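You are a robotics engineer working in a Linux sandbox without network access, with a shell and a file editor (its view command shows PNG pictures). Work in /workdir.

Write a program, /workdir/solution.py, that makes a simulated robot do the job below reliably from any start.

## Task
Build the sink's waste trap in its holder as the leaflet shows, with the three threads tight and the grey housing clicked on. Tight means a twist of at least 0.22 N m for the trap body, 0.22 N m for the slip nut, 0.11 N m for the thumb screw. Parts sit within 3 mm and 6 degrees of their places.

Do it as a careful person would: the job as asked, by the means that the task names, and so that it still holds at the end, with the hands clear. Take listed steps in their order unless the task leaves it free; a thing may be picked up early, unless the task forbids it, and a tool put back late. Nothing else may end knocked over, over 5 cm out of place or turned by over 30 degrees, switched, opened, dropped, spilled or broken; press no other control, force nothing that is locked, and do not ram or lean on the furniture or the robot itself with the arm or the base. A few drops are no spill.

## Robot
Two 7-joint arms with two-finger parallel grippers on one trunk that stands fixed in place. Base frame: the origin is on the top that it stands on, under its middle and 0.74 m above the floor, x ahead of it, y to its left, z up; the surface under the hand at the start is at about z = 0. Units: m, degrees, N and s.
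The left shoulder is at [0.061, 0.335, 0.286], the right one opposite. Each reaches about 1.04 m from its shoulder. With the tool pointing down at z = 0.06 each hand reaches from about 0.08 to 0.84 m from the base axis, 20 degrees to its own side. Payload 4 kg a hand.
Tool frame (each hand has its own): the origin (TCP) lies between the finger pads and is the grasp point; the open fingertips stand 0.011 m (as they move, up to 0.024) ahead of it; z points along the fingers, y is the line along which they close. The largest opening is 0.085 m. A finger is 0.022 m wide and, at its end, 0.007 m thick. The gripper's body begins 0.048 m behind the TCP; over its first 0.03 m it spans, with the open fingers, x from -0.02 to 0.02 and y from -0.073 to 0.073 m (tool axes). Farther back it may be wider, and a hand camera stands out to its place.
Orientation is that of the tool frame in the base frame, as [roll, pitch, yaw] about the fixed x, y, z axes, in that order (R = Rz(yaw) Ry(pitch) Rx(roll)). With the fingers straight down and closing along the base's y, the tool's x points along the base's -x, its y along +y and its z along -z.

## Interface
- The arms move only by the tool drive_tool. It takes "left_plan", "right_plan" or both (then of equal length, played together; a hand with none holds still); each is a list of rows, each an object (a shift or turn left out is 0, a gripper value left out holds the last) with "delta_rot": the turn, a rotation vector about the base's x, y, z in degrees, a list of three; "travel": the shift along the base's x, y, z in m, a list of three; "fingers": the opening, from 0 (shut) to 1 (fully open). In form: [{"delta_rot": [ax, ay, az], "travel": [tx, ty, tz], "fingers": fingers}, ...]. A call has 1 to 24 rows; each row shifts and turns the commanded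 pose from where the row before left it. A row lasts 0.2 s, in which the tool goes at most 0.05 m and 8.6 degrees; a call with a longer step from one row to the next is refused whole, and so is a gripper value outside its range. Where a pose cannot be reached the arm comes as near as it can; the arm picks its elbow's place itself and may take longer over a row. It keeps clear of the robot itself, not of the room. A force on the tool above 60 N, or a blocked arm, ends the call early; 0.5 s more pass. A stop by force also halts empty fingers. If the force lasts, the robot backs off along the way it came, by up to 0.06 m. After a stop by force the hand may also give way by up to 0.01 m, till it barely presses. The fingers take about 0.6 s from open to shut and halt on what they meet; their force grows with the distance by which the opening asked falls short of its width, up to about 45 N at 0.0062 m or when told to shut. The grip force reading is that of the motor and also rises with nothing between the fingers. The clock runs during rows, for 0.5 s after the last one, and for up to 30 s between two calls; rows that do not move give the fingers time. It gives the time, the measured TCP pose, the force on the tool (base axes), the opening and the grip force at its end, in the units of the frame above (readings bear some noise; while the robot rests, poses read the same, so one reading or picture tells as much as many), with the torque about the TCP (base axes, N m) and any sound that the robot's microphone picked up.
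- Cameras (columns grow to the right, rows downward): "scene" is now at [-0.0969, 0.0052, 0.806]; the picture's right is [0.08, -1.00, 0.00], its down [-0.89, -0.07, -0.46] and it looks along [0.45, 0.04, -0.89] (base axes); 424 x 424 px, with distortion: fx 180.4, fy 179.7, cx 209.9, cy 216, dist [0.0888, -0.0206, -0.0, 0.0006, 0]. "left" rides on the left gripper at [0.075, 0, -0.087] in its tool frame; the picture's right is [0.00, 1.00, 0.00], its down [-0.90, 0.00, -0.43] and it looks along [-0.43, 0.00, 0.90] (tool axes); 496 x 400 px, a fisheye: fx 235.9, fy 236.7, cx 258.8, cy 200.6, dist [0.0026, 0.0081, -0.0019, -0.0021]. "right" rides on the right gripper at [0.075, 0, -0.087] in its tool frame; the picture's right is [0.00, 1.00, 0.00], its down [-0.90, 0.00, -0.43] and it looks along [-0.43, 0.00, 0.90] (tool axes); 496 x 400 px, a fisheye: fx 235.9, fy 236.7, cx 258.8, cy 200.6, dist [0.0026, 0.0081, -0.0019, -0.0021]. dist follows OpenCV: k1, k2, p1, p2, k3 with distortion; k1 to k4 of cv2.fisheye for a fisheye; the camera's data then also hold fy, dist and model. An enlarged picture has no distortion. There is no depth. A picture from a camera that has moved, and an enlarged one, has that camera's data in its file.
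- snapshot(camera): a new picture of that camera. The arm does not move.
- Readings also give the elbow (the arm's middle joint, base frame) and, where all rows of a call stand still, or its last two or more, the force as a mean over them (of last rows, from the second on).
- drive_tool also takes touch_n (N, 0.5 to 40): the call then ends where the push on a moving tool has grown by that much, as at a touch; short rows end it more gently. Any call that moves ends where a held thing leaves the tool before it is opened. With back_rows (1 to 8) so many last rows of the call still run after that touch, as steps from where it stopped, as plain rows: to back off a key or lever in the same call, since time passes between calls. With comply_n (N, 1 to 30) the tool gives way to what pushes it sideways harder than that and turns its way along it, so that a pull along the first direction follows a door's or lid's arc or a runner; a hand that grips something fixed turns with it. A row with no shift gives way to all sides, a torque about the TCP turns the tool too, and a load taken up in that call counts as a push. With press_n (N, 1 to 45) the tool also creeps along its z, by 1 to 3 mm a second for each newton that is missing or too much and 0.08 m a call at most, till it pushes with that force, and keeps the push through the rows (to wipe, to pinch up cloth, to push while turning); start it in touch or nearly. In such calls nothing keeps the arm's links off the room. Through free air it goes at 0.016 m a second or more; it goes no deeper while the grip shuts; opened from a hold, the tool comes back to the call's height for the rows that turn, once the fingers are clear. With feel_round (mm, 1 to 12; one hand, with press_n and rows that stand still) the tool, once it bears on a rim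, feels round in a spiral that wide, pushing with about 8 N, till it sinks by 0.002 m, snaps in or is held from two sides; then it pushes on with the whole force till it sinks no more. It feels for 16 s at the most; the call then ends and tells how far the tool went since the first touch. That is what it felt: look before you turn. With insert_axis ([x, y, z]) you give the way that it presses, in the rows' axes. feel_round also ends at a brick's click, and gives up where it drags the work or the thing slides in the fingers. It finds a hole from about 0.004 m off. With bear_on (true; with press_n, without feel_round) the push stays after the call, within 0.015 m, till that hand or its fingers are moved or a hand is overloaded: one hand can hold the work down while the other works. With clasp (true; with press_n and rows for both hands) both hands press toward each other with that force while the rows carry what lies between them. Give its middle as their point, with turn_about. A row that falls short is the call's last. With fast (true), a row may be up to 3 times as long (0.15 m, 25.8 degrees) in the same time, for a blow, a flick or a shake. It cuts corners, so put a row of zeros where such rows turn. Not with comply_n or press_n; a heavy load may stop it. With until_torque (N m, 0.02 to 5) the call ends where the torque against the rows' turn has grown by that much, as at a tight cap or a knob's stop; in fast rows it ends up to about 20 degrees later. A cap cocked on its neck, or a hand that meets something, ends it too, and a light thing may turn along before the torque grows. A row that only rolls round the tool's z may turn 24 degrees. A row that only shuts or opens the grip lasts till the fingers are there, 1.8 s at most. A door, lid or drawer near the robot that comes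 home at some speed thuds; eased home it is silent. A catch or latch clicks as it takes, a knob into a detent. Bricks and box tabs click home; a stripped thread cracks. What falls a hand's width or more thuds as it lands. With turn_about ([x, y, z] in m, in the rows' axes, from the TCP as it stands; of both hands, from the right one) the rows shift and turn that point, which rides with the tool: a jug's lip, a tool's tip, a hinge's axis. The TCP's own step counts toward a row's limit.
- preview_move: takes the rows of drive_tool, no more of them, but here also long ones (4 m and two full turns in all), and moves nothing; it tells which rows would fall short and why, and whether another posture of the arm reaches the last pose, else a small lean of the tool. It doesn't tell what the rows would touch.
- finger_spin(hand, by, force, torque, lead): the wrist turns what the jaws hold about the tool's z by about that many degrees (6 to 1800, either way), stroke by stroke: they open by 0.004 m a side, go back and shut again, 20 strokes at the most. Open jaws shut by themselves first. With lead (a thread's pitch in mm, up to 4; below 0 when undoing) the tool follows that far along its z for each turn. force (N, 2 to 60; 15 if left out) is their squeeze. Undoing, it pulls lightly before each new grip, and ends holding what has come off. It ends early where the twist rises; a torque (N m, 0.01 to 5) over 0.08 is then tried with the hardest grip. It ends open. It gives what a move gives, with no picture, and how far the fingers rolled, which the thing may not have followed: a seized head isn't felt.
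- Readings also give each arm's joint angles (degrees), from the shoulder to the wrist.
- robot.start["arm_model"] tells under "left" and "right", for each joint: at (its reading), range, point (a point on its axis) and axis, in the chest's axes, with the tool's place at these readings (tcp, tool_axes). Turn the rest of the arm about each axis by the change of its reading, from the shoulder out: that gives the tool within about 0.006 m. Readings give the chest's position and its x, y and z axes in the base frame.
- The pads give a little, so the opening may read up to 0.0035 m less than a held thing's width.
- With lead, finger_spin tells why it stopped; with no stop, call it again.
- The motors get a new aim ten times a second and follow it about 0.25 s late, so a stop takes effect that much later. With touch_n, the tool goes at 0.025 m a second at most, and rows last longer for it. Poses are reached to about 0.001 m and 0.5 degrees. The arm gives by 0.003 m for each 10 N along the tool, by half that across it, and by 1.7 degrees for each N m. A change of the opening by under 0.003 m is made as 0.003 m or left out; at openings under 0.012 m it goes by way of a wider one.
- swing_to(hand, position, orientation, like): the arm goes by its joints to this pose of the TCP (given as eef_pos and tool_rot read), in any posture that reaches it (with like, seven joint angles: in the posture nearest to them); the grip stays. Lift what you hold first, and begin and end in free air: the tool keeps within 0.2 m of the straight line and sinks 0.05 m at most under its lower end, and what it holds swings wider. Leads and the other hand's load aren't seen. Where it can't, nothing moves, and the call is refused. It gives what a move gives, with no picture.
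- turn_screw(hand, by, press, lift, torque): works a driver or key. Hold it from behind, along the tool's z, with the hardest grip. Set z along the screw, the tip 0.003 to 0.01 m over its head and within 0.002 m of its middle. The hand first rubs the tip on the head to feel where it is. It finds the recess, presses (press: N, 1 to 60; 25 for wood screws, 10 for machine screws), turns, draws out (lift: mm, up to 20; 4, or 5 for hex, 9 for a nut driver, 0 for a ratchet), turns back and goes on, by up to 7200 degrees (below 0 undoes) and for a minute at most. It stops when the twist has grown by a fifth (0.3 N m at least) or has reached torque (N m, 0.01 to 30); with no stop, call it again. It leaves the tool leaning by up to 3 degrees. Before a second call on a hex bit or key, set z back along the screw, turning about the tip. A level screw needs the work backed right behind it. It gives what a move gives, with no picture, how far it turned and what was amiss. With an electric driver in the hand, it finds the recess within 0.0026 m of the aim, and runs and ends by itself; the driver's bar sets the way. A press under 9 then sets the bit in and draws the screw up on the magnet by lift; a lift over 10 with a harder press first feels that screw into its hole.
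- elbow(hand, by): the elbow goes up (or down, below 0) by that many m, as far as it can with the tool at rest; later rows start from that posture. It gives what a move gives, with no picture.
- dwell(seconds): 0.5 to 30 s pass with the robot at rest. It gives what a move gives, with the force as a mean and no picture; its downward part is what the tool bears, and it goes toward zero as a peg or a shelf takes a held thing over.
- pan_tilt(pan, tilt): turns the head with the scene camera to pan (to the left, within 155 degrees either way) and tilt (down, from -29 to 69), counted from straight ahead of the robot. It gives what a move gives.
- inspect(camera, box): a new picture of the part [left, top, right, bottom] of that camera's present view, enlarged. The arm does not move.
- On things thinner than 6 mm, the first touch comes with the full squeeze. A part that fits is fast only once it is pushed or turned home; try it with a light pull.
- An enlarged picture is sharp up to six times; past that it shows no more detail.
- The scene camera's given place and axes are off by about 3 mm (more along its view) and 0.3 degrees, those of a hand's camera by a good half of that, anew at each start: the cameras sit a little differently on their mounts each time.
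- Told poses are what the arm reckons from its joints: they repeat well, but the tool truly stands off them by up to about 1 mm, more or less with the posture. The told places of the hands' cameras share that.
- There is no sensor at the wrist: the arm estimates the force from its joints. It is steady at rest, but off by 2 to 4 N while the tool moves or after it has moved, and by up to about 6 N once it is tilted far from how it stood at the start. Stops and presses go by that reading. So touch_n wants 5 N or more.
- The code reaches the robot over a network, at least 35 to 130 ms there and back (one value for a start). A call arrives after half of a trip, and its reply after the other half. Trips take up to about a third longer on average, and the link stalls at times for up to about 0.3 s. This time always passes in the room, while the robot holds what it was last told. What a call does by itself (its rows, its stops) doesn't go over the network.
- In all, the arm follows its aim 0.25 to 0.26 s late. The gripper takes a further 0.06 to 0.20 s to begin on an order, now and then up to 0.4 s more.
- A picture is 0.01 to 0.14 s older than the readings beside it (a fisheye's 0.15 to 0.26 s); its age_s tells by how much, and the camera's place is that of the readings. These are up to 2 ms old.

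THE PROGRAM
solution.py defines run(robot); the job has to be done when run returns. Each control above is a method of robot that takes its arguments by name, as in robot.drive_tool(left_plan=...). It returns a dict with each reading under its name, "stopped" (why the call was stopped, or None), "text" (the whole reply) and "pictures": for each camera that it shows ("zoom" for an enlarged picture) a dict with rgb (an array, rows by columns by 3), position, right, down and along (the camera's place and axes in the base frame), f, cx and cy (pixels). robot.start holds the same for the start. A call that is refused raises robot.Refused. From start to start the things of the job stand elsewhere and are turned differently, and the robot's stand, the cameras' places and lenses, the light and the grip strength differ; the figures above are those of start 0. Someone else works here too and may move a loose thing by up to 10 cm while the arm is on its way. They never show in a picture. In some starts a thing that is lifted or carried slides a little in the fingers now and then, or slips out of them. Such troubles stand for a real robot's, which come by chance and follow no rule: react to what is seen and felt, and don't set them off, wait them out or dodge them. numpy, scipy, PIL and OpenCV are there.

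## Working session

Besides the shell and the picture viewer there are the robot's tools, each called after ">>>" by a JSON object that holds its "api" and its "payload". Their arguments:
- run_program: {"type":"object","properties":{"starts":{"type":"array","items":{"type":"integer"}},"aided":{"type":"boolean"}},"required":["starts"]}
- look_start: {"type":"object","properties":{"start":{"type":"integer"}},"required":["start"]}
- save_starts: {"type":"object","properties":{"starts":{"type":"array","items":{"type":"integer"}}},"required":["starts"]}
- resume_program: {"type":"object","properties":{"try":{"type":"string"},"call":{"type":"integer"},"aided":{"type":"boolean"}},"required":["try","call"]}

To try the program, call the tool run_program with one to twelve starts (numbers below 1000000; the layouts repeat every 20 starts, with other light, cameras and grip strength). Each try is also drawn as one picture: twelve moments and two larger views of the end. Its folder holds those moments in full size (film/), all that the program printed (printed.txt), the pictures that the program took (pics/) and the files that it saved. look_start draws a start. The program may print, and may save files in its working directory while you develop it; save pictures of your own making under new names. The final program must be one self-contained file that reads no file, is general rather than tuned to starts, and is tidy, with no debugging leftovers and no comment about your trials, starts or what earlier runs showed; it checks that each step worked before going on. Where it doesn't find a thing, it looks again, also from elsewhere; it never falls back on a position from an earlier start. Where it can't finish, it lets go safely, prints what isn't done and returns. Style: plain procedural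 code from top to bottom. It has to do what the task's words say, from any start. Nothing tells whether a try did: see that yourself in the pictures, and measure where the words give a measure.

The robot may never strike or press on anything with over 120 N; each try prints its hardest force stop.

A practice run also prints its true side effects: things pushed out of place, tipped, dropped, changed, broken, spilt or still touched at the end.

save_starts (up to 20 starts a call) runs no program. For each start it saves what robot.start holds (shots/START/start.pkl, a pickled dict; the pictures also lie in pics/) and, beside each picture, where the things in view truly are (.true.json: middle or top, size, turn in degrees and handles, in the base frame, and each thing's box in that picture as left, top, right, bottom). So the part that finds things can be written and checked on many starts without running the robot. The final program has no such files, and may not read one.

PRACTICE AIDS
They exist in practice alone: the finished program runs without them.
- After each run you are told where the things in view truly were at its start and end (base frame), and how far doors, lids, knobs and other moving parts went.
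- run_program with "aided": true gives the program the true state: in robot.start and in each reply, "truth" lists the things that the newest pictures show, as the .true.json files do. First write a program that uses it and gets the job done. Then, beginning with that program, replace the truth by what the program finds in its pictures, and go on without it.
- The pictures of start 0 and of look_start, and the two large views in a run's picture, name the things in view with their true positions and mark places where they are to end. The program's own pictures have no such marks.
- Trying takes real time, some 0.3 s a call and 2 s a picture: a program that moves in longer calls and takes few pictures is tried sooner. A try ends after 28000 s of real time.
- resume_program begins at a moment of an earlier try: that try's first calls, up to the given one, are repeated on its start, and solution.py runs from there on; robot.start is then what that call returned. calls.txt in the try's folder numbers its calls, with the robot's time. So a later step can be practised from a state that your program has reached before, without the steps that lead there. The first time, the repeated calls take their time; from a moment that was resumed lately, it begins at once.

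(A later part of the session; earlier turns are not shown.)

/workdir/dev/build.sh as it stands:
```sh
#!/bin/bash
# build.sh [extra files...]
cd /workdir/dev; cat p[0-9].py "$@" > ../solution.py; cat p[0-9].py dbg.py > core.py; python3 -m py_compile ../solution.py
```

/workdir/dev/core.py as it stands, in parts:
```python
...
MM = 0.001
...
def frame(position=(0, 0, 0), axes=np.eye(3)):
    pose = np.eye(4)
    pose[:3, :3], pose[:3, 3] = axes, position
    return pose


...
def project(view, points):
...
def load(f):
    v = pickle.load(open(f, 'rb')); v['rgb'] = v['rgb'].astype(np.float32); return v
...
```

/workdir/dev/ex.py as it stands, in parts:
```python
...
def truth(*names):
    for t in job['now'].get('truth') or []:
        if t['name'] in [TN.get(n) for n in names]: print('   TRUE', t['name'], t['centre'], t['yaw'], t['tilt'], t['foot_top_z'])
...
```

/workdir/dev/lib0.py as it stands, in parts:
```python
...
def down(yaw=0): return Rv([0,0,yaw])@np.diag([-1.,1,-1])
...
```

>>> {"api": "run_program", "payload": {"starts": [100,101,102,103,104,105,106,107,108,109], "aided": true}}

```text
start 100: the program ran to its end; ended at 43 s after 22 calls; force stops 0; side effects: none; picture: runs/036_start100/film.png
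truly, at the start (base frame, m): trap cup middle [0.138, -0.062, 0.031], turned -163.0 degrees; cup seal middle [0.265, 0.089, 0.011], turned -92.0 degrees; dip tube middle [0.24, -0.087, 0.03], turned 105.0 degrees; inlet pipe middle [0.341, 0.14, 0.048], turned -9.0 degrees; pipe washer middle [0.35, 0.086, 0.012], turned -92.0 degrees; waste gasket middle [0.435, 0.083, 0.011], turned -92.0 degrees; waste strainer middle [0.439, -0.132, 0.006], turned 93.0 degrees; trap body middle [0.347, -0.256, 0.025], turned -86.0 degrees; slip nut middle [0.173, 0.11, 0.012], turned 148.0 degrees; waste housing middle [0.451, 0.243, 0.023], turned -177.0 degrees; thumb screw middle [0.226, 0.011, 0.01], turned -39.0 degrees; trap leaflet middle [0.614, 0.012, 0.133], turned -88.0 degrees; seal rest middle [0.35, 0.086, 0.005], turned -92.0 degrees; soap grate middle [0.378, -0.355, 0.007], turned -86.0 degrees; short flask middle [0.438, -0.435, 0.04], turned -90.0 degrees; screw block middle [0.288, 0.265, 0.011], turned -90.0 degrees
truly, at the end (base frame, m): trap cup middle [0.138, -0.062, 0.031], turned -163.0 degrees; cup seal middle [0.265, 0.089, 0.011], turned -92.0 degrees; dip tube middle [0.24, -0.087, 0.03], turned 105.0 degrees; inlet pipe middle [0.341, 0.14, 0.048], turned -9.0 degrees; pipe washer middle [0.35, 0.086, 0.012], turned -92.0 degrees; waste gasket middle [0.435, 0.083, 0.011], turned -92.0 degrees; waste strainer middle [0.439, -0.132, 0.006], turned 93.0 degrees; trap body middle [0.347, -0.256, 0.025], turned -86.0 degrees; slip nut middle [0.173, 0.11, 0.012], turned 148.0 degrees; waste housing middle [0.451, 0.243, 0.023], turned -177.0 degrees; thumb screw middle [0.226, 0.011, 0.01], turned -39.0 degrees; seal rest middle [0.35, 0.086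, 0.005], turned -92.0 degrees; stone stand middle [0.323, -0.632, 0.011], turned -90.0 degrees; black collar middle [0.258, -0.435, 0.013], turned -90.0 degrees; screw block middle [0.288, 0.265, 0.011], turned -90.0 degrees; tall flask middle [0.438, -0.835, 0.055], turned -90.0 degrees

start 101: the program ran to its end; ended at 44 s after 22 calls; force stops 0; side effects: none; picture: runs/036_start101/film.png
truly, at the start (base frame, m): trap cup middle [0.44, 0.189, 0.031], turned -163.0 degrees; cup seal middle [0.302, 0.316, 0.011], turned -83.0 degrees; dip tube middle [0.235, 0.0, 0.03], turned 36.0 degrees; inlet pipe middle [0.26, 0.226, 0.048], turned -1.0 degrees; pipe washer middle [0.387, 0.325, 0.012], turned -83.0 degrees; waste gasket middle [0.471, 0.335, 0.011], turned -83.0 degrees; waste strainer middle [0.154, 0.18, 0.006], turned -53.0 degrees; trap body middle [0.419, 0.047, 0.025], turned 127.0 degrees; slip nut middle [0.248, 0.593, 0.012], turned -29.0 degrees; waste housing middle [0.165, 0.34, 0.023], turned -47.0 degrees; thumb screw middle [0.316, 0.043, 0.01], turned 48.0 degrees; screw block middle [0.288, 0.465, 0.011], turned -90.0 degrees; trap leaflet middle [0.62, 0.176, 0.133], turned -91.0 degrees; soap grate middle [0.378, -0.155, 0.007], turned -86.0 degrees; black pump head middle [0.264, -0.16, 0.009], turned -90.0 degrees; short flask middle [0.438, -0.235, 0.04], turned -90.0 degrees
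truly, at the end (base frame, m): trap cup middle [0.44, 0.189, 0.031], turned -163.0 degrees; cup seal middle [0.302, 0.316, 0.011], turned -83.0 degrees; dip tube middle [0.235, 0.0, 0.03], turned 36.0 degrees; inlet pipe middle [0.26, 0.226, 0.048], turned -1.0 degrees; pipe washer middle [0.387, 0.325, 0.012], turned -83.0 degrees; waste gasket middle [0.471, 0.335, 0.011], turned -83.0 degrees; waste strainer middle [0.154, 0.18, 0.006], turned -53.0 degrees; trap body middle [0.419, 0.047, 0.025], turned 127.0 degrees; slip nut middle [0.248, 0.593, 0.012], turned -29.0 degrees; waste housing middle [0.165, 0.34, 0.023], turned -47.0 degrees; thumb screw middle [0.316, 0.043, 0.01], turned 48.0 degrees; long pump tube middle [0.408, -0.764, 0.07], turned -90.0 degrees; short pump tube middle [0.408, -0.816, 0.085], turned -90.0 degrees; black pump head middle [0.264, -0.16, 0.009], turned -90.0 degrees; pump block middle [0.408, -0.79, 0.047], turned -90.0 degrees; soap grate middle [0.378, -0.155, 0.007], turned -86.0 degrees

start 102: the program ran to its end; ended at 42 s after 22 calls; force stops 0; side effects: none; picture: runs/036_start102/film.png
truly, at the start (base frame, m): trap cup middle [0.188, -0.227, 0.031], turned -132.0 degrees; cup seal middle [0.19, 0.081, 0.011], turned -87.0 degrees; dip tube middle [0.232, -0.087, 0.03], turned 144.0 degrees; inlet pipe middle [0.294, 0.009, 0.048], turned 30.0 degrees; pipe washer middle [0.275, 0.085, 0.012], turned -87.0 degrees; waste gasket middle [0.36, 0.089, 0.011], turned -87.0 degrees; waste strainer middle [0.447, 0.244, 0.006], turned 4.0 degrees; trap body middle [0.34, -0.188, 0.025], turned 154.0 degrees; slip nut middle [0.454, -0.047, 0.012], turned 138.0 degrees; waste housing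 middle [0.106, 0.205, 0.023], turned -27.0 degrees; thumb screw middle [0.348, 0.325, 0.01], turned 74.0 degrees; screw block middle [0.288, 0.265, 0.011], turned -90.0 degrees; trap leaflet middle [0.622, 0.01, 0.133], turned -90.0 degrees; seal rest middle [0.275, 0.085, 0.005], turned -87.0 degrees; soap grate middle [0.378, -0.355, 0.007], turned -86.0 degrees; black pump head middle [0.264, -0.36, 0.009], turned -90.0 degrees
truly, at the end (base frame, m): trap cup middle [0.188, -0.227, 0.031], turned -132.0 degrees; cup seal middle [0.19, 0.081, 0.011], turned -87.0 degrees; dip tube middle [0.232, -0.087, 0.03], turned 144.0 degrees; inlet pipe middle [0.294, 0.009, 0.048], turned 30.0 degrees; pipe washer middle [0.275, 0.085, 0.012], turned -87.0 degrees; waste gasket middle [0.36, 0.089, 0.011], turned -87.0 degrees; waste strainer middle [0.447, 0.244, 0.006], turned 4.0 degrees; trap body middle [0.34, -0.188, 0.025], turned 154.0 degrees; slip nut middle [0.454, -0.047, 0.012], turned 138.0 degrees; waste housing middle [0.106, 0.205, 0.023], turned -27.0 degrees; thumb screw middle [0.348, 0.325, 0.01], turned 74.0 degrees; seal rest middle [0.275, 0.085, 0.005], turned -87.0 degrees; stone stand middle [0.323, -0.632, 0.011], turned -90.0 degrees; black collar middle [0.258, -0.435, 0.013], turned -90.0 degrees; screw block middle [0.288, 0.265, 0.011], turned -90.0 degrees; tall flask middle [0.438, -0.835, 0.055], turned -90.0 degrees

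start 103: the program ran to its end; ended at 45 s after 22 calls; force stops 0; side effects: none; picture: runs/036_start103/film.png
truly, at the start (base frame, m): trap cup middle [0.237, -0.078, 0.031], turned 62.0 degrees; cup seal middle [0.225, 0.107, 0.011], turned -90.0 degrees; dip tube middle [0.222, -0.235, 0.03], turned -8.0 degrees; inlet pipe middle [0.119, 0.221, 0.048], turned -156.0 degrees; pipe washer middle [0.31, 0.107, 0.012], turned -90.0 degrees; waste gasket middle [0.395, 0.108, 0.011], turned -90.0 degrees; waste strainer middle [0.195, 0.321, 0.006], turned -61.0 degrees; trap body middle [0.349, -0.217, 0.025], turned -106.0 degrees; slip nut middle [0.597, 0.273, 0.012], turned -34.0 degrees; waste housing middle [0.404, 0.262, 0.023], turned -142.0 degrees; thumb screw middle [0.386, 0.023, 0.01], turned -122.0 degrees; trap leaflet middle [0.595, 0.004, 0.133], turned -90.0 degrees; seal rest middle [0.31, 0.107, 0.005], turned -90.0 degrees; screw block middle [0.288, 0.265, 0.011], turned -90.0 degrees; soap grate middle [0.378, -0.355, 0.007], turned -86.0 degrees
truly, at the end (base frame, m): trap cup middle [0.237, -0.078, 0.031], turned 62.0 degrees; cup seal middle [0.225, 0.107, 0.011], turned -90.0 degrees; dip tube middle [0.222, -0.235, 0.03], turned -8.0 degrees; inlet pipe middle [0.119, 0.221, 0.048], turned -156.0 degrees; pipe washer middle [0.31, 0.107, 0.012], turned -90.0 degrees; waste gasket middle [0.395, 0.108, 0.011], turned -90.0 degrees; waste strainer middle [0.195, 0.321, 0.006], turned -61.0 degrees; trap body middle [0.349, -0.217, 0.025], turned -106.0 degrees; slip nut middle [0.597, 0.273, 0.012], turned -34.0 degrees; waste housing middle [0.404, 0.262, 0.023], turned -142.0 degrees; thumb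 screw middle [0.386, 0.023, 0.01], turned -122.0 degrees; seal rest middle [0.31, 0.107, 0.005], turned -90.0 degrees; stone stand middle [0.323, -0.632, 0.011], turned -90.0 degrees; trap leaflet middle [0.595, 0.004, 0.133], turned -90.0 degrees; screw block middle [0.288, 0.265, 0.011], turned -90.0 degrees; black collar middle [0.258, -0.435, 0.013], turned -90.0 degrees

start 104: the program ran to its end; ended at 42 s after 22 calls; force stops 0; side effects: none; picture: runs/036_start104/film.png
truly, at the start (base frame, m): trap cup middle [0.075, -0.167, 0.031], turned 141.0 degrees; cup seal middle [0.24, 0.031, 0.011], turned -89.0 degrees; dip tube middle [0.22, -0.198, 0.03], turned 54.0 degrees; inlet pipe middle [0.254, 0.102, 0.048], turned 1.0 degrees; pipe washer middle [0.325, 0.033, 0.012], turned -89.0 degrees; waste gasket middle [0.41, 0.034, 0.011], turned -89.0 degrees; waste strainer middle [0.007, 0.117, 0.006], turned -80.0 degrees; trap body middle [0.39, -0.095, 0.026], turned 158.0 degrees; slip nut middle [0.156, -0.035, 0.012], turned -4.0 degrees; waste housing middle [0.398, 0.258, 0.023], turned -28.0 degrees; thumb screw middle [0.37, 0.156, 0.01], turned 129.0 degrees; trap leaflet middle [0.573, -0.015, 0.133], turned -89.0 degrees; seal rest middle [0.325, 0.033, 0.005], turned -89.0 degrees; screw block middle [0.238, 0.215, 0.011], turned -90.0 degrees; soap grate middle [0.328, -0.405, 0.007], turned -86.0 degrees; short flask middle [0.388, -0.485, 0.04], turned -90.0 degrees
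truly, at the end (base frame, m): trap cup middle [0.075, -0.167, 0.031], turned 141.0 degrees; cup seal middle [0.24, 0.031, 0.011], turned -89.0 degrees; dip tube middle [0.22, -0.198, 0.03], turned 54.0 degrees; inlet pipe middle [0.254, 0.102, 0.048], turned 1.0 degrees; pipe washer middle [0.325, 0.033, 0.012], turned -89.0 degrees; waste gasket middle [0.41, 0.034, 0.011], turned -89.0 degrees; waste strainer middle [0.007, 0.117, 0.006], turned -80.0 degrees; trap body middle [0.39, -0.095, 0.026], turned 158.0 degrees; slip nut middle [0.156, -0.035, 0.012], turned -4.0 degrees; waste housing middle [0.398, 0.258, 0.023], turned -28.0 degrees; thumb screw middle [0.37, 0.156, 0.01], turned 129.0 degrees; stone stand middle [0.273, -0.682, 0.011], turned -90.0 degrees; seal rest middle [0.325, 0.033, 0.005], turned -89.0 degrees; black collar middle [0.208, -0.485, 0.013], turned -90.0 degrees; screw block middle [0.238, 0.215, 0.011], turned -90.0 degrees; trap leaflet middle [0.573, -0.015, 0.133], turned -89.0 degrees

start 105: the program ran to its end; ended at 42 s after 22 calls; force stops 0; side effects: none; picture: runs/036_start105/film.png
truly, at the start (base frame, m): trap cup middle [0.19, -0.104, 0.031], turned -75.0 degrees; cup seal middle [0.181, 0.244, 0.011], turned -93.0 degrees; dip tube middle [0.045, 0.107, 0.03], turned -121.0 degrees; inlet pipe middle [0.051, 0.453, 0.048], turned 153.0 degrees; pipe washer middle [0.266, 0.239, 0.012], turned -93.0 degrees; waste gasket middle [0.351, 0.235, 0.011], turned -93.0 degrees; waste strainer middle [0.124, 0.037, 0.006], turned -92.0 degrees; trap body middle [0.333, -0.029, 0.025], turned 112.0 degrees; slip nut middle [0.132, 0.133, 0.012], turned 114.0 degrees; waste housing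 middle [0.209, 0.319, 0.023], turned 89.0 degrees; thumb screw middle [0.091, 0.248, 0.01], turned 132.0 degrees; trap leaflet middle [0.511, 0.108, 0.133], turned -88.0 degrees; seal rest middle [0.266, 0.239, 0.005], turned -93.0 degrees; soap grate middle [0.278, -0.205, 0.007], turned -86.0 degrees; screw block middle [0.188, 0.415, 0.011], turned -90.0 degrees; short flask middle [0.338, -0.285, 0.04], turned -90.0 degrees
truly, at the end (base frame, m): trap cup middle [0.19, -0.104, 0.031], turned -75.0 degrees; cup seal middle [0.181, 0.244, 0.011], turned -93.0 degrees; dip tube middle [0.045, 0.107, 0.03], turned -121.0 degrees; inlet pipe middle [0.051, 0.453, 0.048], turned 153.0 degrees; pipe washer middle [0.266, 0.239, 0.012], turned -93.0 degrees; waste gasket middle [0.351, 0.235, 0.011], turned -93.0 degrees; waste strainer middle [0.124, 0.037, 0.006], turned -92.0 degrees; trap body middle [0.333, -0.029, 0.025], turned 112.0 degrees; slip nut middle [0.132, 0.133, 0.012], turned 114.0 degrees; waste housing middle [0.209, 0.319, 0.023], turned 89.0 degrees; thumb screw middle [0.091, 0.248, 0.01], turned 132.0 degrees; long pump tube middle [0.308, -0.814, 0.07], turned -90.0 degrees; short pump tube middle [0.308, -0.866, 0.085], turned -90.0 degrees; tall flask middle [0.338, -0.685, 0.055], turned -90.0 degrees; pump block middle [0.308, -0.84, 0.047], turned -90.0 degrees; trap leaflet middle [0.511, 0.108, 0.133], turned -88.0 degrees

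start 106: the program ran to its end; ended at 42 s after 22 calls; force stops 0; side effects: none; picture: runs/036_start106/film.png
truly, at the start (base frame, m): trap cup middle [0.384, -0.265, 0.031], turned 75.0 degrees; cup seal middle [0.246, 0.157, 0.011], turned -106.0 degrees; dip tube middle [0.453, 0.024, 0.03], turned -72.0 degrees; inlet pipe middle [0.168, 0.057, 0.048], turned 154.0 degrees; pipe washer middle [0.328, 0.134, 0.012], turned -106.0 degrees; waste gasket middle [0.41, 0.111, 0.011], turned -106.0 degrees; waste strainer middle [0.083, 0.122, 0.006], turned 8.0 degrees; trap body middle [0.285, -0.033, 0.028], turned 35.0 degrees; slip nut middle [0.183, -0.156, 0.012], turned 72.0 degrees; waste housing middle [0.397, 0.275, 0.023], turned 12.0 degrees; thumb screw middle [0.265, 0.331, 0.01], turned -156.0 degrees; trap leaflet middle [0.613, 0.054, 0.133], turned -89.0 degrees; seal rest middle [0.328, 0.134, 0.005], turned -106.0 degrees; screw block middle [0.288, 0.265, 0.011], turned -90.0 degrees; soap grate middle [0.378, -0.355, 0.007], turned -86.0 degrees; black pump head middle [0.264, -0.36, 0.009], turned -90.0 degrees
truly, at the end (base frame, m): trap cup middle [0.384, -0.265, 0.031], turned 75.0 degrees; cup seal middle [0.246, 0.157, 0.011], turned -106.0 degrees; dip tube middle [0.453, 0.024, 0.03], turned -72.0 degrees; inlet pipe middle [0.168, 0.057, 0.048], turned 154.0 degrees; pipe washer middle [0.328, 0.134, 0.012], turned -106.0 degrees; waste gasket middle [0.41, 0.111, 0.011], turned -106.0 degrees; waste strainer middle [0.083, 0.122, 0.006], turned 8.0 degrees; trap body middle [0.285, -0.033, 0.028], turned 35.0 degrees; slip nut middle [0.183, -0.156, 0.012], turned 72.0 degrees; waste housing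 middle [0.397, 0.275, 0.023], turned 12.0 degrees; thumb screw middle [0.265, 0.331, 0.01], turned -156.0 degrees; stone stand middle [0.323, -0.632, 0.011], turned -90.0 degrees; seal rest middle [0.328, 0.134, 0.005], turned -106.0 degrees; screw block middle [0.288, 0.265, 0.011], turned -90.0 degrees; black collar middle [0.258, -0.435, 0.013], turned -90.0 degrees; tall flask middle [0.438, -0.835, 0.055], turned -90.0 degrees

start 107: the program ran to its end; ended at 43 s after 22 calls; force stops 0; side effects: none; picture: runs/036_start107/film.png
truly, at the start (base frame, m): trap cup middle [0.244, 0.009, 0.031], turned 47.0 degrees; cup seal middle [0.29, 0.271, 0.011], turned -101.0 degrees; dip tube middle [0.475, 0.157, 0.03], turned 108.0 degrees; inlet pipe middle [0.229, 0.097, 0.048], turned 114.0 degrees; pipe washer middle [0.373, 0.254, 0.012], turned -101.0 degrees; waste gasket middle [0.457, 0.237, 0.011], turned -101.0 degrees; waste strainer middle [0.158, 0.426, 0.006], turned 103.0 degrees; trap body middle [0.415, -0.035, 0.025], turned 66.0 degrees; slip nut middle [0.383, 0.392, 0.012], turned -174.0 degrees; waste housing middle [0.178, 0.294, 0.023], turned 179.0 degrees; thumb screw middle [0.2, 0.152, 0.01], turned 7.0 degrees; trap leaflet middle [0.622, 0.21, 0.133], turned -90.0 degrees; seal rest middle [0.373, 0.254, 0.005], turned -101.0 degrees; screw block middle [0.288, 0.465, 0.011], turned -90.0 degrees; soap grate middle [0.378, -0.155, 0.007], turned -86.0 degrees; black pump head middle [0.264, -0.16, 0.009], turned -90.0 degrees
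truly, at the end (base frame, m): trap cup middle [0.244, 0.009, 0.031], turned 47.0 degrees; cup seal middle [0.29, 0.271, 0.011], turned -101.0 degrees; dip tube middle [0.475, 0.157, 0.03], turned 108.0 degrees; inlet pipe middle [0.229, 0.097, 0.048], turned 114.0 degrees; pipe washer middle [0.373, 0.254, 0.012], turned -101.0 degrees; waste gasket middle [0.457, 0.237, 0.011], turned -101.0 degrees; waste strainer middle [0.158, 0.426, 0.006], turned 103.0 degrees; trap body middle [0.415, -0.035, 0.025], turned 66.0 degrees; slip nut middle [0.383, 0.392, 0.012], turned -174.0 degrees; waste housing middle [0.178, 0.294, 0.023], turned 179.0 degrees; thumb screw middle [0.2, 0.152, 0.01], turned 7.0 degrees; long pump tube middle [0.408, -0.764, 0.07], turned -90.0 degrees; short pump tube middle [0.408, -0.816, 0.085], turned -90.0 degrees; black pump head middle [0.264, -0.16, 0.009], turned -90.0 degrees; pump block middle [0.408, -0.79, 0.047], turned -90.0 degrees; soap grate middle [0.378, -0.155, 0.007], turned -86.0 degrees

start 108: the program ran to its end; ended at 45 s after 22 calls; force stops 0; side effects: none; picture: runs/036_start108/film.png
truly, at the start (base frame, m): trap cup middle [0.388, -0.333, 0.031], turned -18.0 degrees; cup seal middle [0.26, -0.022, 0.011], turned -96.0 degrees; dip tube middle [0.182, 0.019, 0.03], turned 5.0 degrees; inlet pipe middle [0.41, -0.108, 0.048], turned -109.0 degrees; pipe washer middle [0.345, -0.031, 0.012], turned -96.0 degrees; waste gasket middle [0.429, -0.04, 0.011], turned -96.0 degrees; waste strainer middle [0.196, 0.253, 0.006], turned 95.0 degrees; trap body middle [0.439, -0.218, 0.025], turned -76.0 degrees; slip nut middle [0.357, 0.056, 0.012], turned -80.0 degrees; waste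 housing middle [0.388, 0.219, 0.023], turned -114.0 degrees; thumb screw middle [0.072, 0.068, 0.01], turned 0.0 degrees; trap leaflet middle [0.617, -0.127, 0.133], turned -90.0 degrees; screw block middle [0.288, 0.165, 0.011], turned -90.0 degrees; soap grate middle [0.378, -0.455, 0.007], turned -86.0 degrees; seal rest middle [0.345, -0.031, 0.005], turned -96.0 degrees; short flask middle [0.438, -0.535, 0.04], turned -90.0 degrees
truly, at the end (base frame, m): trap cup middle [0.388, -0.333, 0.031], turned -18.0 degrees; cup seal middle [0.26, -0.022, 0.011], turned -96.0 degrees; dip tube middle [0.182, 0.019, 0.03], turned 5.0 degrees; inlet pipe middle [0.41, -0.108, 0.048], turned -109.0 degrees; pipe washer middle [0.345, -0.031, 0.012], turned -96.0 degrees; waste gasket middle [0.429, -0.04, 0.011], turned -96.0 degrees; waste strainer middle [0.196, 0.253, 0.006], turned 95.0 degrees; trap body middle [0.439, -0.218, 0.025], turned -76.0 degrees; slip nut middle [0.357, 0.056, 0.012], turned -80.0 degrees; waste housing middle [0.388, 0.219, 0.023], turned -114.0 degrees; thumb screw middle [0.072, 0.068, 0.01], turned 0.0 degrees; seal rest middle [0.345, -0.031, 0.005], turned -96.0 degrees; stone stand middle [0.323, -0.732, 0.011], turned -90.0 degrees; black collar middle [0.258, -0.535, 0.013], turned -90.0 degrees; screw block middle [0.288, 0.165, 0.011], turned -90.0 degrees; neck seal middle [0.343, -0.545, 0.005], turned -90.0 degrees

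start 109: the program ran to its end; ended at 44 s after 22 calls; force stops 0; side effects: none; picture: runs/036_start109/film.png
truly, at the start (base frame, m): trap cup middle [0.366, -0.213, 0.031], turned 77.0 degrees; cup seal middle [0.217, 0.1, 0.011], turned -83.0 degrees; dip tube middle [0.459, -0.24, 0.03], turned 144.0 degrees; inlet pipe middle [0.283, 0.358, 0.048], turned 35.0 degrees; pipe washer middle [0.301, 0.111, 0.012], turned -83.0 degrees; waste gasket middle [0.385, 0.122, 0.011], turned -83.0 degrees; waste strainer middle [0.219, -0.075, 0.006], turned -167.0 degrees; trap body middle [0.425, -0.063, 0.028], turned -147.0 degrees; slip nut middle [0.383, 0.277, 0.012], turned 44.0 degrees; waste housing middle [0.141, 0.256, 0.023], turned -70.0 degrees; thumb screw middle [0.256, 0.027, 0.01], turned 102.0 degrees; short flask middle [0.438, -0.435, 0.04], turned -90.0 degrees; trap leaflet middle [0.619, 0.024, 0.133], turned -90.0 degrees; soap grate middle [0.378, -0.355, 0.007], turned -86.0 degrees; seal rest middle [0.301, 0.111, 0.005], turned -83.0 degrees; screw block middle [0.288, 0.265, 0.011], turned -90.0 degrees
truly, at the end (base frame, m): trap cup middle [0.366, -0.213, 0.031], turned 77.0 degrees; cup seal middle [0.217, 0.1, 0.011], turned -83.0 degrees; dip tube middle [0.459, -0.24, 0.03], turned 144.0 degrees; inlet pipe middle [0.283, 0.358, 0.048], turned 35.0 degrees; pipe washer middle [0.301, 0.111, 0.012], turned -83.0 degrees; waste gasket middle [0.385, 0.122, 0.011], turned -83.0 degrees; waste strainer middle [0.219, -0.075, 0.006], turned -167.0 degrees; trap body middle [0.425, -0.063, 0.028], turned -147.0 degrees; slip nut middle [0.383, 0.277, 0.012], turned 44.0 degrees; waste housing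 middle [0.141, 0.256, 0.023], turned -70.0 degrees; thumb screw middle [0.256, 0.027, 0.01], turned 102.0 degrees; seal rest middle [0.301, 0.111, 0.005], turned -83.0 degrees; stone stand middle [0.323, -0.632, 0.011], turned -90.0 degrees; black collar middle [0.258, -0.435, 0.013], turned -90.0 degrees; screw block middle [0.288, 0.265, 0.011], turned -90.0 degrees; tall flask middle [0.438, -0.835, 0.055], turned -90.0 degrees
```

```bash
ls /workdir/runs | tail -11
```

```text
035_start0
036_start100
036_start101
036_start102
036_start103
036_start104
036_start105
036_start106
036_start107
036_start108
036_start109
```

>>> {"api": "run_program", "payload": {"starts": [110,111,112,113,114,115,116,117,118,119], "aided": true}}

```text
start 110: the program ran to its end; ended at 43 s after 22 calls; force stops 0; side effects: none; picture: runs/037_start110/film.png
truly, at the start (base frame, m): trap cup middle [0.186, -0.285, 0.031], turned -53.0 degrees; cup seal middle [0.163, 0.065, 0.011], turned -88.0 degrees; dip tube middle [0.448, -0.054, 0.03], turned -62.0 degrees; inlet pipe middle [0.241, 0.152, 0.048], turned -127.0 degrees; pipe washer middle [0.248, 0.068, 0.012], turned -88.0 degrees; waste gasket middle [0.333, 0.071, 0.011], turned -88.0 degrees; waste strainer middle [0.193, -0.155, 0.006], turned -20.0 degrees; trap body middle [0.361, -0.203, 0.025], turned 89.0 degrees; slip nut middle [0.415, 0.302, 0.012], turned -33.0 degrees; waste housing middle [0.19, -0.06, 0.023], turned 169.0 degrees; thumb screw middle [0.431, 0.214, 0.01], turned -146.0 degrees; screw block middle [0.288, 0.265, 0.011], turned -90.0 degrees; trap leaflet middle [0.604, 0.001, 0.133], turned -89.0 degrees; soap grate middle [0.378, -0.355, 0.007], turned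 -86.0 degrees; seal rest middle [0.248, 0.068, 0.005], turned -88.0 degrees; short flask middle [0.438, -0.435, 0.04], turned -90.0 degrees
truly, at the end (base frame, m): trap cup middle [0.186, -0.285, 0.031], turned -53.0 degrees; cup seal middle [0.163, 0.065, 0.011], turned -88.0 degrees; dip tube middle [0.448, -0.054, 0.03], turned -62.0 degrees; inlet pipe middle [0.241, 0.152, 0.048], turned -127.0 degrees; pipe washer middle [0.248, 0.068, 0.012], turned -88.0 degrees; waste gasket middle [0.333, 0.071, 0.011], turned -88.0 degrees; waste strainer middle [0.193, -0.155, 0.006], turned -20.0 degrees; trap body middle [0.361, -0.203, 0.025], turned 89.0 degrees; slip nut middle [0.415, 0.302, 0.012], turned -33.0 degrees; waste housing middle [0.19, -0.06, 0.023], turned 169.0 degrees; thumb screw middle [0.431, 0.214, 0.01], turned -146.0 degrees; seal rest middle [0.248, 0.068, 0.005], turned -88.0 degrees; stone stand middle [0.323, -0.632, 0.011], turned -90.0 degrees; screw block middle [0.288, 0.265, 0.011], turned -90.0 degrees; black collar middle [0.258, -0.435, 0.013], turned -90.0 degrees; trap leaflet middle [0.604, 0.001, 0.133], turned -89.0 degrees

start 111: the program ran to its end; ended at 44 s after 22 calls; force stops 0; side effects: none; picture: runs/037_start111/film.png
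truly, at the start (base frame, m): trap cup middle [0.347, -0.194, 0.031], turned -60.0 degrees; cup seal middle [0.268, 0.083, 0.011], turned -75.0 degrees; dip tube middle [0.118, 0.0, 0.03], turned 35.0 degrees; inlet pipe middle [0.254, 0.009, 0.048], turned 143.0 degrees; pipe washer middle [0.35, 0.105, 0.012], turned -75.0 degrees; waste gasket middle [0.432, 0.127, 0.011], turned -75.0 degrees; waste strainer middle [0.166, 0.191, 0.006], turned 87.0 degrees; trap body middle [0.448, -0.052, 0.025], turned -156.0 degrees; slip nut middle [0.329, 0.196, 0.012], turned -78.0 degrees; waste housing middle [0.473, 0.352, 0.023], turned 33.0 degrees; thumb screw middle [0.212, 0.267, 0.01], turned -73.0 degrees; trap leaflet middle [0.624, 0.019, 0.133], turned -90.0 degrees; seal rest middle [0.35, 0.105, 0.005], turned -75.0 degrees; screw block middle [0.288, 0.265, 0.011], turned -90.0 degrees; soap grate middle [0.378, -0.355, 0.007], turned -86.0 degrees
truly, at the end (base frame, m): trap cup middle [0.347, -0.194, 0.031], turned -60.0 degrees; cup seal middle [0.268, 0.083, 0.011], turned -75.0 degrees; dip tube middle [0.118, 0.0, 0.03], turned 35.0 degrees; inlet pipe middle [0.254, 0.009, 0.048], turned 143.0 degrees; pipe washer middle [0.35, 0.105, 0.012], turned -75.0 degrees; waste gasket middle [0.432, 0.127, 0.011], turned -75.0 degrees; waste strainer middle [0.166, 0.191, 0.006], turned 87.0 degrees; trap body middle [0.448, -0.052, 0.025], turned -156.0 degrees; slip nut middle [0.329, 0.196, 0.012], turned -78.0 degrees; waste housing middle [0.473, 0.352, 0.023], turned 33.0 degrees; thumb screw middle [0.212, 0.267, 0.01], turned -73.0 degrees; stone stand middle [0.323, -0.632, 0.011], turned -90.0 degrees; seal rest middle [0.35, 0.105,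 0.005], turned -75.0 degrees; black collar middle [0.258, -0.435, 0.013], turned -90.0 degrees; screw block middle [0.288, 0.265, 0.011], turned -90.0 degrees; tall flask middle [0.438, -0.835, 0.055], turned -90.0 degrees

start 112: the program ran to its end; ended at 43 s after 22 calls; force stops 0; side effects: none; picture: runs/037_start112/film.png
truly, at the start (base frame, m): trap cup middle [0.098, -0.016, 0.031], turned 39.0 degrees; cup seal middle [0.281, 0.237, 0.011], turned -96.0 degrees; dip tube middle [0.236, 0.031, 0.03], turned -9.0 degrees; inlet pipe middle [0.45, 0.303, 0.048], turned 161.0 degrees; pipe washer middle [0.366, 0.228, 0.012], turned -96.0 degrees; waste gasket middle [0.45, 0.218, 0.011], turned -96.0 degrees; waste strainer middle [0.41, 0.508, 0.006], turned 164.0 degrees; trap body middle [0.352, -0.074, 0.025], turned 27.0 degrees; slip nut middle [0.194, 0.15, 0.012], turned -84.0 degrees; waste housing middle [0.274, 0.111, 0.023], turned 21.0 degrees; thumb screw middle [0.33, 0.307, 0.01], turned 93.0 degrees; screw block middle [0.288, 0.415, 0.011], turned -90.0 degrees; trap leaflet middle [0.608, 0.163, 0.133], turned -89.0 degrees; soap grate middle [0.378, -0.205, 0.007], turned -86.0 degrees; seal rest middle [0.366, 0.228, 0.005], turned -96.0 degrees; black pump head middle [0.264, -0.21, 0.009], turned -90.0 degrees
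truly, at the end (base frame, m): trap cup middle [0.098, -0.016, 0.031], turned 39.0 degrees; cup seal middle [0.281, 0.237, 0.011], turned -96.0 degrees; dip tube middle [0.236, 0.031, 0.03], turned -9.0 degrees; inlet pipe middle [0.45, 0.303, 0.048], turned 161.0 degrees; pipe washer middle [0.366, 0.228, 0.012], turned -96.0 degrees; waste gasket middle [0.45, 0.218, 0.011], turned -96.0 degrees; waste strainer middle [0.41, 0.508, 0.006], turned 164.0 degrees; trap body middle [0.352, -0.074, 0.025], turned 27.0 degrees; slip nut middle [0.194, 0.15, 0.012], turned -84.0 degrees; waste housing middle [0.274, 0.111, 0.023], turned 21.0 degrees; thumb screw middle [0.33, 0.307, 0.01], turned 93.0 degrees; long pump tube middle [0.408, -0.814, 0.07], turned -90.0 degrees; short pump tube middle [0.408, -0.866, 0.085], turned -90.0 degrees; tall flask middle [0.438, -0.685, 0.055], turned -90.0 degrees; pump block middle [0.408, -0.84, 0.047], turned -90.0 degrees; black pump head middle [0.264, -0.21, 0.009], turned -90.0 degrees

start 113: the program ran to its end; ended at 44 s after 22 calls; force stops 0; side effects: none; picture: runs/037_start113/film.png
truly, at the start (base frame, m): trap cup middle [0.255, -0.2, 0.031], turned -12.0 degrees; cup seal middle [0.273, 0.098, 0.011], turned -83.0 degrees; dip tube middle [0.343, -0.261, 0.03], turned 4.0 degrees; inlet pipe middle [0.466, 0.257, 0.048], turned 33.0 degrees; pipe washer middle [0.358, 0.108, 0.012], turned -83.0 degrees; waste gasket middle [0.442, 0.118, 0.011], turned -83.0 degrees; waste strainer middle [0.185, 0.021, 0.006], turned 0.0 degrees; trap body middle [0.482, -0.011, 0.025], turned -84.0 degrees; slip nut middle [0.177, 0.323, 0.012], turned 40.0 degrees; waste housing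 middle [0.383, 0.271, 0.023], turned -66.0 degrees; thumb screw middle [0.275, 0.009, 0.01], turned -38.0 degrees; trap leaflet middle [0.622, 0.01, 0.133], turned -90.0 degrees; soap grate middle [0.378, -0.355, 0.007], turned -86.0 degrees; seal rest middle [0.358, 0.108, 0.005], turned -83.0 degrees; screw block middle [0.288, 0.265, 0.011], turned -90.0 degrees; black pump head middle [0.265, -0.36, 0.009], turned -90.0 degrees
truly, at the end (base frame, m): trap cup middle [0.255, -0.2, 0.031], turned -12.0 degrees; cup seal middle [0.273, 0.098, 0.011], turned -83.0 degrees; dip tube middle [0.343, -0.261, 0.03], turned 4.0 degrees; inlet pipe middle [0.466, 0.257, 0.048], turned 33.0 degrees; pipe washer middle [0.358, 0.108, 0.012], turned -83.0 degrees; waste gasket middle [0.442, 0.118, 0.011], turned -83.0 degrees; waste strainer middle [0.185, 0.021, 0.006], turned 0.0 degrees; trap body middle [0.482, -0.011, 0.025], turned -84.0 degrees; slip nut middle [0.177, 0.323, 0.012], turned 40.0 degrees; waste housing middle [0.383, 0.271, 0.023], turned -66.0 degrees; thumb screw middle [0.275, 0.009, 0.01], turned -38.0 degrees; stone stand middle [0.323, -0.632, 0.011], turned -90.0 degrees; seal rest middle [0.358, 0.108, 0.005], turned -83.0 degrees; black collar middle [0.258, -0.435, 0.013], turned -90.0 degrees; screw block middle [0.288, 0.265, 0.011], turned -90.0 degrees; tall flask middle [0.438, -0.835, 0.055], turned -90.0 degrees

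start 114: the program ran to its end; ended at 45 s after 22 calls; force stops 0; side effects: none; picture: runs/037_start114/film.png
truly, at the start (base frame, m): trap cup middle [0.297, -0.119, 0.031], turned -131.0 degrees; cup seal middle [0.265, 0.048, 0.011], turned -84.0 degrees; dip tube middle [0.191, -0.272, 0.03], turned 127.0 degrees; inlet pipe middle [0.43, -0.022, 0.048], turned -20.0 degrees; pipe washer middle [0.349, 0.057, 0.012], turned -84.0 degrees; waste gasket middle [0.434, 0.065, 0.011], turned -84.0 degrees; waste strainer middle [0.144, 0.141, 0.006], turned 94.0 degrees; trap body middle [0.421, -0.177, 0.025], turned 80.0 degrees; slip nut middle [0.384, 0.27, 0.012], turned -42.0 degrees; waste housing middle [0.499, 0.245, 0.023], turned -17.0 degrees; thumb screw middle [0.203, 0.289, 0.01], turned -17.0 degrees; trap leaflet middle [0.608, -0.027, 0.133], turned -91.0 degrees; seal rest middle [0.349, 0.057, 0.005], turned -84.0 degrees; soap grate middle [0.378, -0.355, 0.007], turned -86.0 degrees; screw block middle [0.288, 0.265, 0.011], turned -90.0 degrees; short flask middle [0.438, -0.435, 0.04], turned -90.0 degrees
truly, at the end (base frame, m): trap cup middle [0.297, -0.119, 0.031], turned -131.0 degrees; cup seal middle [0.265, 0.048, 0.011], turned -84.0 degrees; dip tube middle [0.191, -0.272, 0.03], turned 127.0 degrees; inlet pipe middle [0.43, -0.022, 0.048], turned -20.0 degrees; pipe washer middle [0.349, 0.057, 0.012], turned -84.0 degrees; waste gasket middle [0.434, 0.065, 0.011], turned -84.0 degrees; waste strainer middle [0.144, 0.141, 0.006], turned 94.0 degrees; trap body middle [0.421, -0.177, 0.025], turned 80.0 degrees; slip nut middle [0.384, 0.27, 0.012], turned -42.0 degrees; waste housing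 middle [0.499, 0.245, 0.023], turned -17.0 degrees; thumb screw middle [0.203, 0.289, 0.01], turned -17.0 degrees; seal rest middle [0.349, 0.057, 0.005], turned -84.0 degrees; stone stand middle [0.323, -0.632, 0.011], turned -90.0 degrees; black collar middle [0.258, -0.435, 0.013], turned -90.0 degrees; screw block middle [0.288, 0.265, 0.011], turned -90.0 degrees; tall flask middle [0.438, -0.835, 0.055], turned -90.0 degrees

start 115: the program ran to its end; ended at 44 s after 22 calls; force stops 0; side effects: none; picture: runs/037_start115/film.png
truly, at the start (base frame, m): trap cup middle [0.176, 0.105, 0.031], turned -19.0 degrees; cup seal middle [0.301, 0.094, 0.011], turned -76.0 degrees; dip tube middle [0.418, -0.135, 0.03], turned -159.0 degrees; inlet pipe middle [0.471, 0.225, 0.048], turned -109.0 degrees; pipe washer middle [0.384, 0.114, 0.012], turned -76.0 degrees; waste gasket middle [0.466, 0.134, 0.011], turned -76.0 degrees; waste strainer middle [0.243, -0.01, 0.006], turned -3.0 degrees; trap body middle [0.26, -0.204, 0.025], turned 31.0 degrees; slip nut middle [0.09, 0.091, 0.012], turned -84.0 degrees; waste housing middle [0.456, 0.375, 0.023], turned 78.0 degrees; thumb screw middle [0.442, 0.037, 0.01], turned -132.0 degrees; trap leaflet middle [0.623, 0.008, 0.133], turned -91.0 degrees; screw block middle [0.288, 0.265, 0.011], turned -90.0 degrees; soap grate middle [0.378, -0.355, 0.007], turned -86.0 degrees; seal rest middle [0.384, 0.114, 0.005], turned -76.0 degrees; short flask middle [0.438, -0.435, 0.04], turned -90.0 degrees
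truly, at the end (base frame, m): trap cup middle [0.176, 0.105, 0.031], turned -19.0 degrees; cup seal middle [0.301, 0.094, 0.011], turned -76.0 degrees; dip tube middle [0.418, -0.135, 0.03], turned -159.0 degrees; inlet pipe middle [0.471, 0.225, 0.048], turned -109.0 degrees; pipe washer middle [0.384, 0.114, 0.012], turned -76.0 degrees; waste gasket middle [0.466, 0.134, 0.011], turned -76.0 degrees; waste strainer middle [0.243, -0.01, 0.006], turned -3.0 degrees; trap body middle [0.26, -0.204, 0.025], turned 31.0 degrees; slip nut middle [0.09, 0.091, 0.012], turned -84.0 degrees; waste housing middle [0.456, 0.375, 0.023], turned 78.0 degrees; thumb screw middle [0.442, 0.037, 0.01], turned -132.0 degrees; stone stand middle [0.323, -0.632, 0.011], turned -90.0 degrees; seal rest middle [0.384, 0.114, 0.005], turned -76.0 degrees; black collar middle [0.258, -0.435, 0.013], turned -90.0 degrees; screw block middle [0.288, 0.265, 0.011], turned -90.0 degrees; tall flask middle [0.438, -0.835, 0.055], turned -90.0 degrees

start 116: the program ran to its end; ended at 43 s after 22 calls; force stops 0; side effects: none; picture: runs/037_start116/film.png
truly, at the start (base frame, m): trap cup middle [0.161, -0.209, 0.031], turned 56.0 degrees; cup seal middle [0.243, -0.027, 0.011], turned -86.0 degrees; dip tube middle [0.263, -0.312, 0.03], turned -175.0 degrees; inlet pipe middle [0.358, 0.107, 0.048], turned -133.0 degrees; pipe washer middle [0.328, -0.022, 0.012], turned -86.0 degrees; waste gasket middle [0.413, -0.016, 0.011], turned -86.0 degrees; waste strainer middle [0.411, 0.256, 0.006], turned -52.0 degrees; trap body middle [0.41, -0.349, 0.025], turned -105.0 degrees; slip nut middle [0.239, -0.121, 0.012], turned 5.0 degrees; waste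 housing middle [0.129, 0.156, 0.023], turned 8.0 degrees; thumb screw middle [0.307, 0.041, 0.01], turned 107.0 degrees; trap leaflet middle [0.625, -0.011, 0.133], turned -90.0 degrees; soap grate middle [0.378, -0.455, 0.007], turned -86.0 degrees; short flask middle [0.438, -0.535, 0.04], turned -90.0 degrees; black pump head middle [0.265, -0.46, 0.009], turned -90.0 degrees; neck seal middle [0.343, -0.545, 0.005], turned -90.0 degrees
truly, at the end (base frame, m): trap cup middle [0.161, -0.209, 0.031], turned 56.0 degrees; cup seal middle [0.243, -0.027, 0.011], turned -86.0 degrees; dip tube middle [0.263, -0.312, 0.03], turned -175.0 degrees; inlet pipe middle [0.358, 0.107, 0.048], turned -133.0 degrees; pipe washer middle [0.328, -0.022, 0.012], turned -86.0 degrees; waste gasket middle [0.413, -0.016, 0.011], turned -86.0 degrees; waste strainer middle [0.411, 0.256, 0.006], turned -52.0 degrees; trap body middle [0.41, -0.349, 0.025], turned -105.0 degrees; slip nut middle [0.239, -0.121, 0.012], turned 5.0 degrees; waste housing middle [0.129, 0.156, 0.023], turned 8.0 degrees; thumb screw middle [0.307, 0.041, 0.01], turned 107.0 degrees; seal rest middle [0.328, -0.022, 0.005], turned -86.0 degrees; stone stand middle [0.323, -0.732, 0.011], turned -90.0 degrees; black collar middle [0.258, -0.535, 0.013], turned -90.0 degrees; screw block middle [0.288, 0.165, 0.011], turned -90.0 degrees; neck seal middle [0.343, -0.545, 0.005], turned -90.0 degrees

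start 117: the program ran to its end; ended at 43 s after 22 calls; force stops 0; side effects: none; picture: runs/037_start117/film.png
truly, at the start (base frame, m): trap cup middle [0.232, -0.178, 0.031], turned 161.0 degrees; cup seal middle [0.278, -0.015, 0.011], turned -90.0 degrees; dip tube middle [0.454, -0.158, 0.03], turned 89.0 degrees; inlet pipe middle [0.469, -0.101, 0.048], turned 180.0 degrees; pipe washer middle [0.363, -0.015, 0.012], turned -90.0 degrees; waste gasket middle [0.448, -0.015, 0.011], turned -90.0 degrees; waste strainer middle [0.142, 0.013, 0.006], turned -177.0 degrees; trap body middle [0.454, -0.333, 0.025], turned 32.0 degrees; slip nut middle [0.407, 0.066, 0.012], turned 98.0 degrees; waste housing middle [0.457, 0.212, 0.023], turned -11.0 degrees; thumb screw middle [0.364, 0.165, 0.01], turned -166.0 degrees; soap grate middle [0.378, -0.455, 0.007], turned -86.0 degrees; trap leaflet middle [0.622, -0.09, 0.133], turned -90.0 degrees; short flask middle [0.438, -0.535, 0.04], turned -90.0 degrees; black pump head middle [0.265, -0.46, 0.009], turned -90.0 degrees; screw block middle [0.288, 0.165, 0.011], turned -90.0 degrees
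truly, at the end (base frame, m): trap cup middle [0.232, -0.178, 0.031], turned 161.0 degrees; cup seal middle [0.278, -0.015, 0.011], turned -90.0 degrees; dip tube middle [0.454, -0.158, 0.03], turned 89.0 degrees; inlet pipe middle [0.469, -0.101, 0.048], turned 180.0 degrees; pipe washer middle [0.363, -0.015, 0.012], turned -90.0 degrees; waste gasket middle [0.448, -0.015, 0.011], turned -90.0 degrees; waste strainer middle [0.142, 0.013, 0.006], turned -177.0 degrees; trap body middle [0.454, -0.333, 0.025], turned 32.0 degrees; slip nut middle [0.407, 0.066, 0.012], turned 98.0 degrees; waste housing middle [0.457, 0.212, 0.023], turned -11.0 degrees; thumb screw middle [0.364, 0.165, 0.01], turned -166.0 degrees; seal rest middle [0.363, -0.015, 0.005], turned -90.0 degrees; stone stand middle [0.323, -0.732, 0.011], turned -90.0 degrees; black collar middle [0.258, -0.535, 0.013], turned -90.0 degrees; screw block middle [0.288, 0.165, 0.011], turned -90.0 degrees; neck seal middle [0.343, -0.545, 0.005], turned -90.0 degrees

start 118: the program ran to its end; ended at 45 s after 22 calls; force stops 0; side effects: none; picture: runs/037_start118/film.png
truly, at the start (base frame, m): trap cup middle [0.181, -0.114, 0.031], turned 37.0 degrees; cup seal middle [0.18, 0.264, 0.011], turned -94.0 degrees; dip tube middle [0.269, -0.122, 0.03], turned -92.0 degrees; inlet pipe middle [0.213, 0.36, 0.048], turned -105.0 degrees; pipe washer middle [0.265, 0.258, 0.012], turned -94.0 degrees; waste gasket middle [0.35, 0.253, 0.011], turned -94.0 degrees; waste strainer middle [0.272, 0.429, 0.006], turned -166.0 degrees; trap body middle [0.147, 0.02, 0.025], turned -24.0 degrees; slip nut middle [0.019, 0.106, 0.012], turned 170.0 degrees; waste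 housing middle [0.027, 0.465, 0.023], turned 170.0 degrees; thumb screw middle [0.24, 0.188, 0.01], turned -97.0 degrees; trap leaflet middle [0.514, 0.082, 0.133], turned -90.0 degrees; seal rest middle [0.265, 0.258, 0.005], turned -94.0 degrees; soap grate middle [0.278, -0.205, 0.007], turned -86.0 degrees; screw block middle [0.188, 0.415, 0.011], turned -90.0 degrees; short flask middle [0.338, -0.285, 0.04], turned -90.0 degrees
truly, at the end (base frame, m): trap cup middle [0.181, -0.114, 0.031], turned 37.0 degrees; cup seal middle [0.18, 0.264, 0.011], turned -94.0 degrees; dip tube middle [0.269, -0.122, 0.03], turned -92.0 degrees; inlet pipe middle [0.213, 0.36, 0.048], turned -105.0 degrees; pipe washer middle [0.265, 0.258, 0.012], turned -94.0 degrees; waste gasket middle [0.35, 0.253, 0.011], turned -94.0 degrees; waste strainer middle [0.272, 0.429, 0.006], turned -166.0 degrees; trap body middle [0.147, 0.02, 0.025], turned -24.0 degrees; slip nut middle [0.019, 0.106, 0.012], turned 170.0 degrees; waste housing middle [0.027, 0.465, 0.023], turned 170.0 degrees; thumb screw middle [0.24, 0.188, 0.01], turned -97.0 degrees; long pump tube middle [0.308, -0.814, 0.07], turned -90.0 degrees; short pump tube middle [0.308, -0.866, 0.085], turned -90.0 degrees; tall flask middle [0.338, -0.685, 0.055], turned -90.0 degrees; pump block middle [0.308, -0.84, 0.047], turned -90.0 degrees; trap leaflet middle [0.514, 0.082, 0.133], turned -90.0 degrees

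start 119: the program ran to its end; ended at 43 s after 22 calls; force stops 0; side effects: none; picture: runs/037_start119/film.png
truly, at the start (base frame, m): trap cup middle [0.26, -0.251, 0.031], turned 107.0 degrees; cup seal middle [0.214, 0.002, 0.011], turned -94.0 degrees; dip tube middle [0.251, -0.12, 0.03], turned -18.0 degrees; inlet pipe middle [0.433, -0.128, 0.048], turned 99.0 degrees; pipe washer middle [0.299, -0.004, 0.012], turned -94.0 degrees; waste gasket middle [0.384, -0.01, 0.011], turned -94.0 degrees; waste strainer middle [0.484, 0.219, 0.006], turned -21.0 degrees; trap body middle [0.339, -0.37, 0.025], turned -170.0 degrees; slip nut middle [0.158, 0.098, 0.012], turned -170.0 degrees; waste housing middle [0.305, 0.094, 0.023], turned 167.0 degrees; thumb screw middle [0.453, 0.086, 0.01], turned -7.0 degrees; screw block middle [0.288, 0.165, 0.011], turned -90.0 degrees; trap leaflet middle [0.622, -0.09, 0.133], turned -90.0 degrees; seal rest middle [0.299, -0.004, 0.005], turned -94.0 degrees; soap grate middle [0.378, -0.455, 0.007], turned -86.0 degrees; black pump head middle [0.264, -0.46, 0.009], turned -90.0 degrees
truly, at the end (base frame, m): trap cup middle [0.26, -0.251, 0.031], turned 107.0 degrees; cup seal middle [0.214, 0.002, 0.011], turned -94.0 degrees; dip tube middle [0.251, -0.12, 0.03], turned -18.0 degrees; inlet pipe middle [0.433, -0.128, 0.048], turned 99.0 degrees; pipe washer middle [0.299, -0.004, 0.012], turned -94.0 degrees; waste gasket middle [0.384, -0.01, 0.011], turned -94.0 degrees; waste strainer middle [0.484, 0.219, 0.006], turned -21.0 degrees; trap body middle [0.339, -0.37, 0.025], turned -170.0 degrees; slip nut middle [0.158, 0.098, 0.012], turned -170.0 degrees; waste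 housing middle [0.305, 0.094, 0.023], turned 167.0 degrees; thumb screw middle [0.453, 0.086, 0.01], turned -7.0 degrees; seal rest middle [0.299, -0.004, 0.005], turned -94.0 degrees; stone stand middle [0.323, -0.732, 0.011], turned -90.0 degrees; black collar middle [0.258, -0.535, 0.013], turned -90.0 degrees; screw block middle [0.288, 0.165, 0.011], turned -90.0 degrees; neck seal middle [0.343, -0.545, 0.005], turned -90.0 degrees
```

```bash
cd /workdir/dev
cat > p5.py <<'EOF'


# ---------------------------------------------------------------- finding things

def top_view(views, low, high, cell):
    """Pictures from one place, redrawn as a camera there would see the table if it looked straight down."""
    eye = views[-1]['pose'][:3, 3]
    xs, ys = np.arange(high[0], low[0], -cell), np.arange(high[1], low[1], -cell)
    table = np.dstack([*np.meshgrid(xs, ys, indexing='ij'), np.zeros((len(xs), len(ys)))])
    total, weight = np.zeros(table.shape, np.float32), np.zeros(table.shape[:2], np.float32)
    for view in views:
        pixels = project(view, table).astype(np.float32)
        inset = np.minimum(pixels, np.array(view['rgb'].shape[1::-1]) - 1 - pixels).min(2)
        share = np.clip(inset, 0, 20) * (view['f'][0] / 500) ** 4
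        total += cv2.remap(view['rgb'], pixels, None, cv2.INTER_CUBIC) * share[..., None]
        weight += share
    return {'pose': frame(eye, np.c_[-Y, -X, -Z]), 'f': np.full(2, eye[2] / cell), 'model': None, 'dist': None,
            'middle': (high - eye[:2])[::-1] / cell, 'rgb': np.clip(total / (weight[..., None] + 1e-9), 0, 255),
            'shown': weight > 0, 'table': table, 'cell': cell}
EOF
./build.sh dbg.py e28.py; cat > s1.py <<'EOF'
from core import *
import glob, sys, time
def folder(s): return sorted(glob.glob(f'/workdir/runs/*_start{s}'))[0]
def scene_top(s, cell=1.25 * MM):
    D = folder(s); vs = [load(D + '/wide.pkl')] + [load(f'{D}/tile{k}.pkl') for k in range(8)]
    return top_view(vs, np.array([-0.15, -0.85]), np.array([0.85, 0.9]), cell), pickle.load(open(D + '/truth.pkl', 'rb')), vs[0]['now']
if __name__ == '__main__':
    ims = []
    for s in map(int, sys.argv[1:]):
        t0 = time.time(); v, T, now = scene_top(s); print(time.time() - t0, v['rgb'].shape)
        ims.append(v['rgb'][:, :, ::-1].astype(np.uint8))
    cv2.imwrite('/tmp/m.png', np.vstack(ims))
EOF
python3 s1.py 100 105
```

```text
1.4583256244659424 (800, 1400, 3)
1.4381611347198486 (800, 1400, 3)
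```

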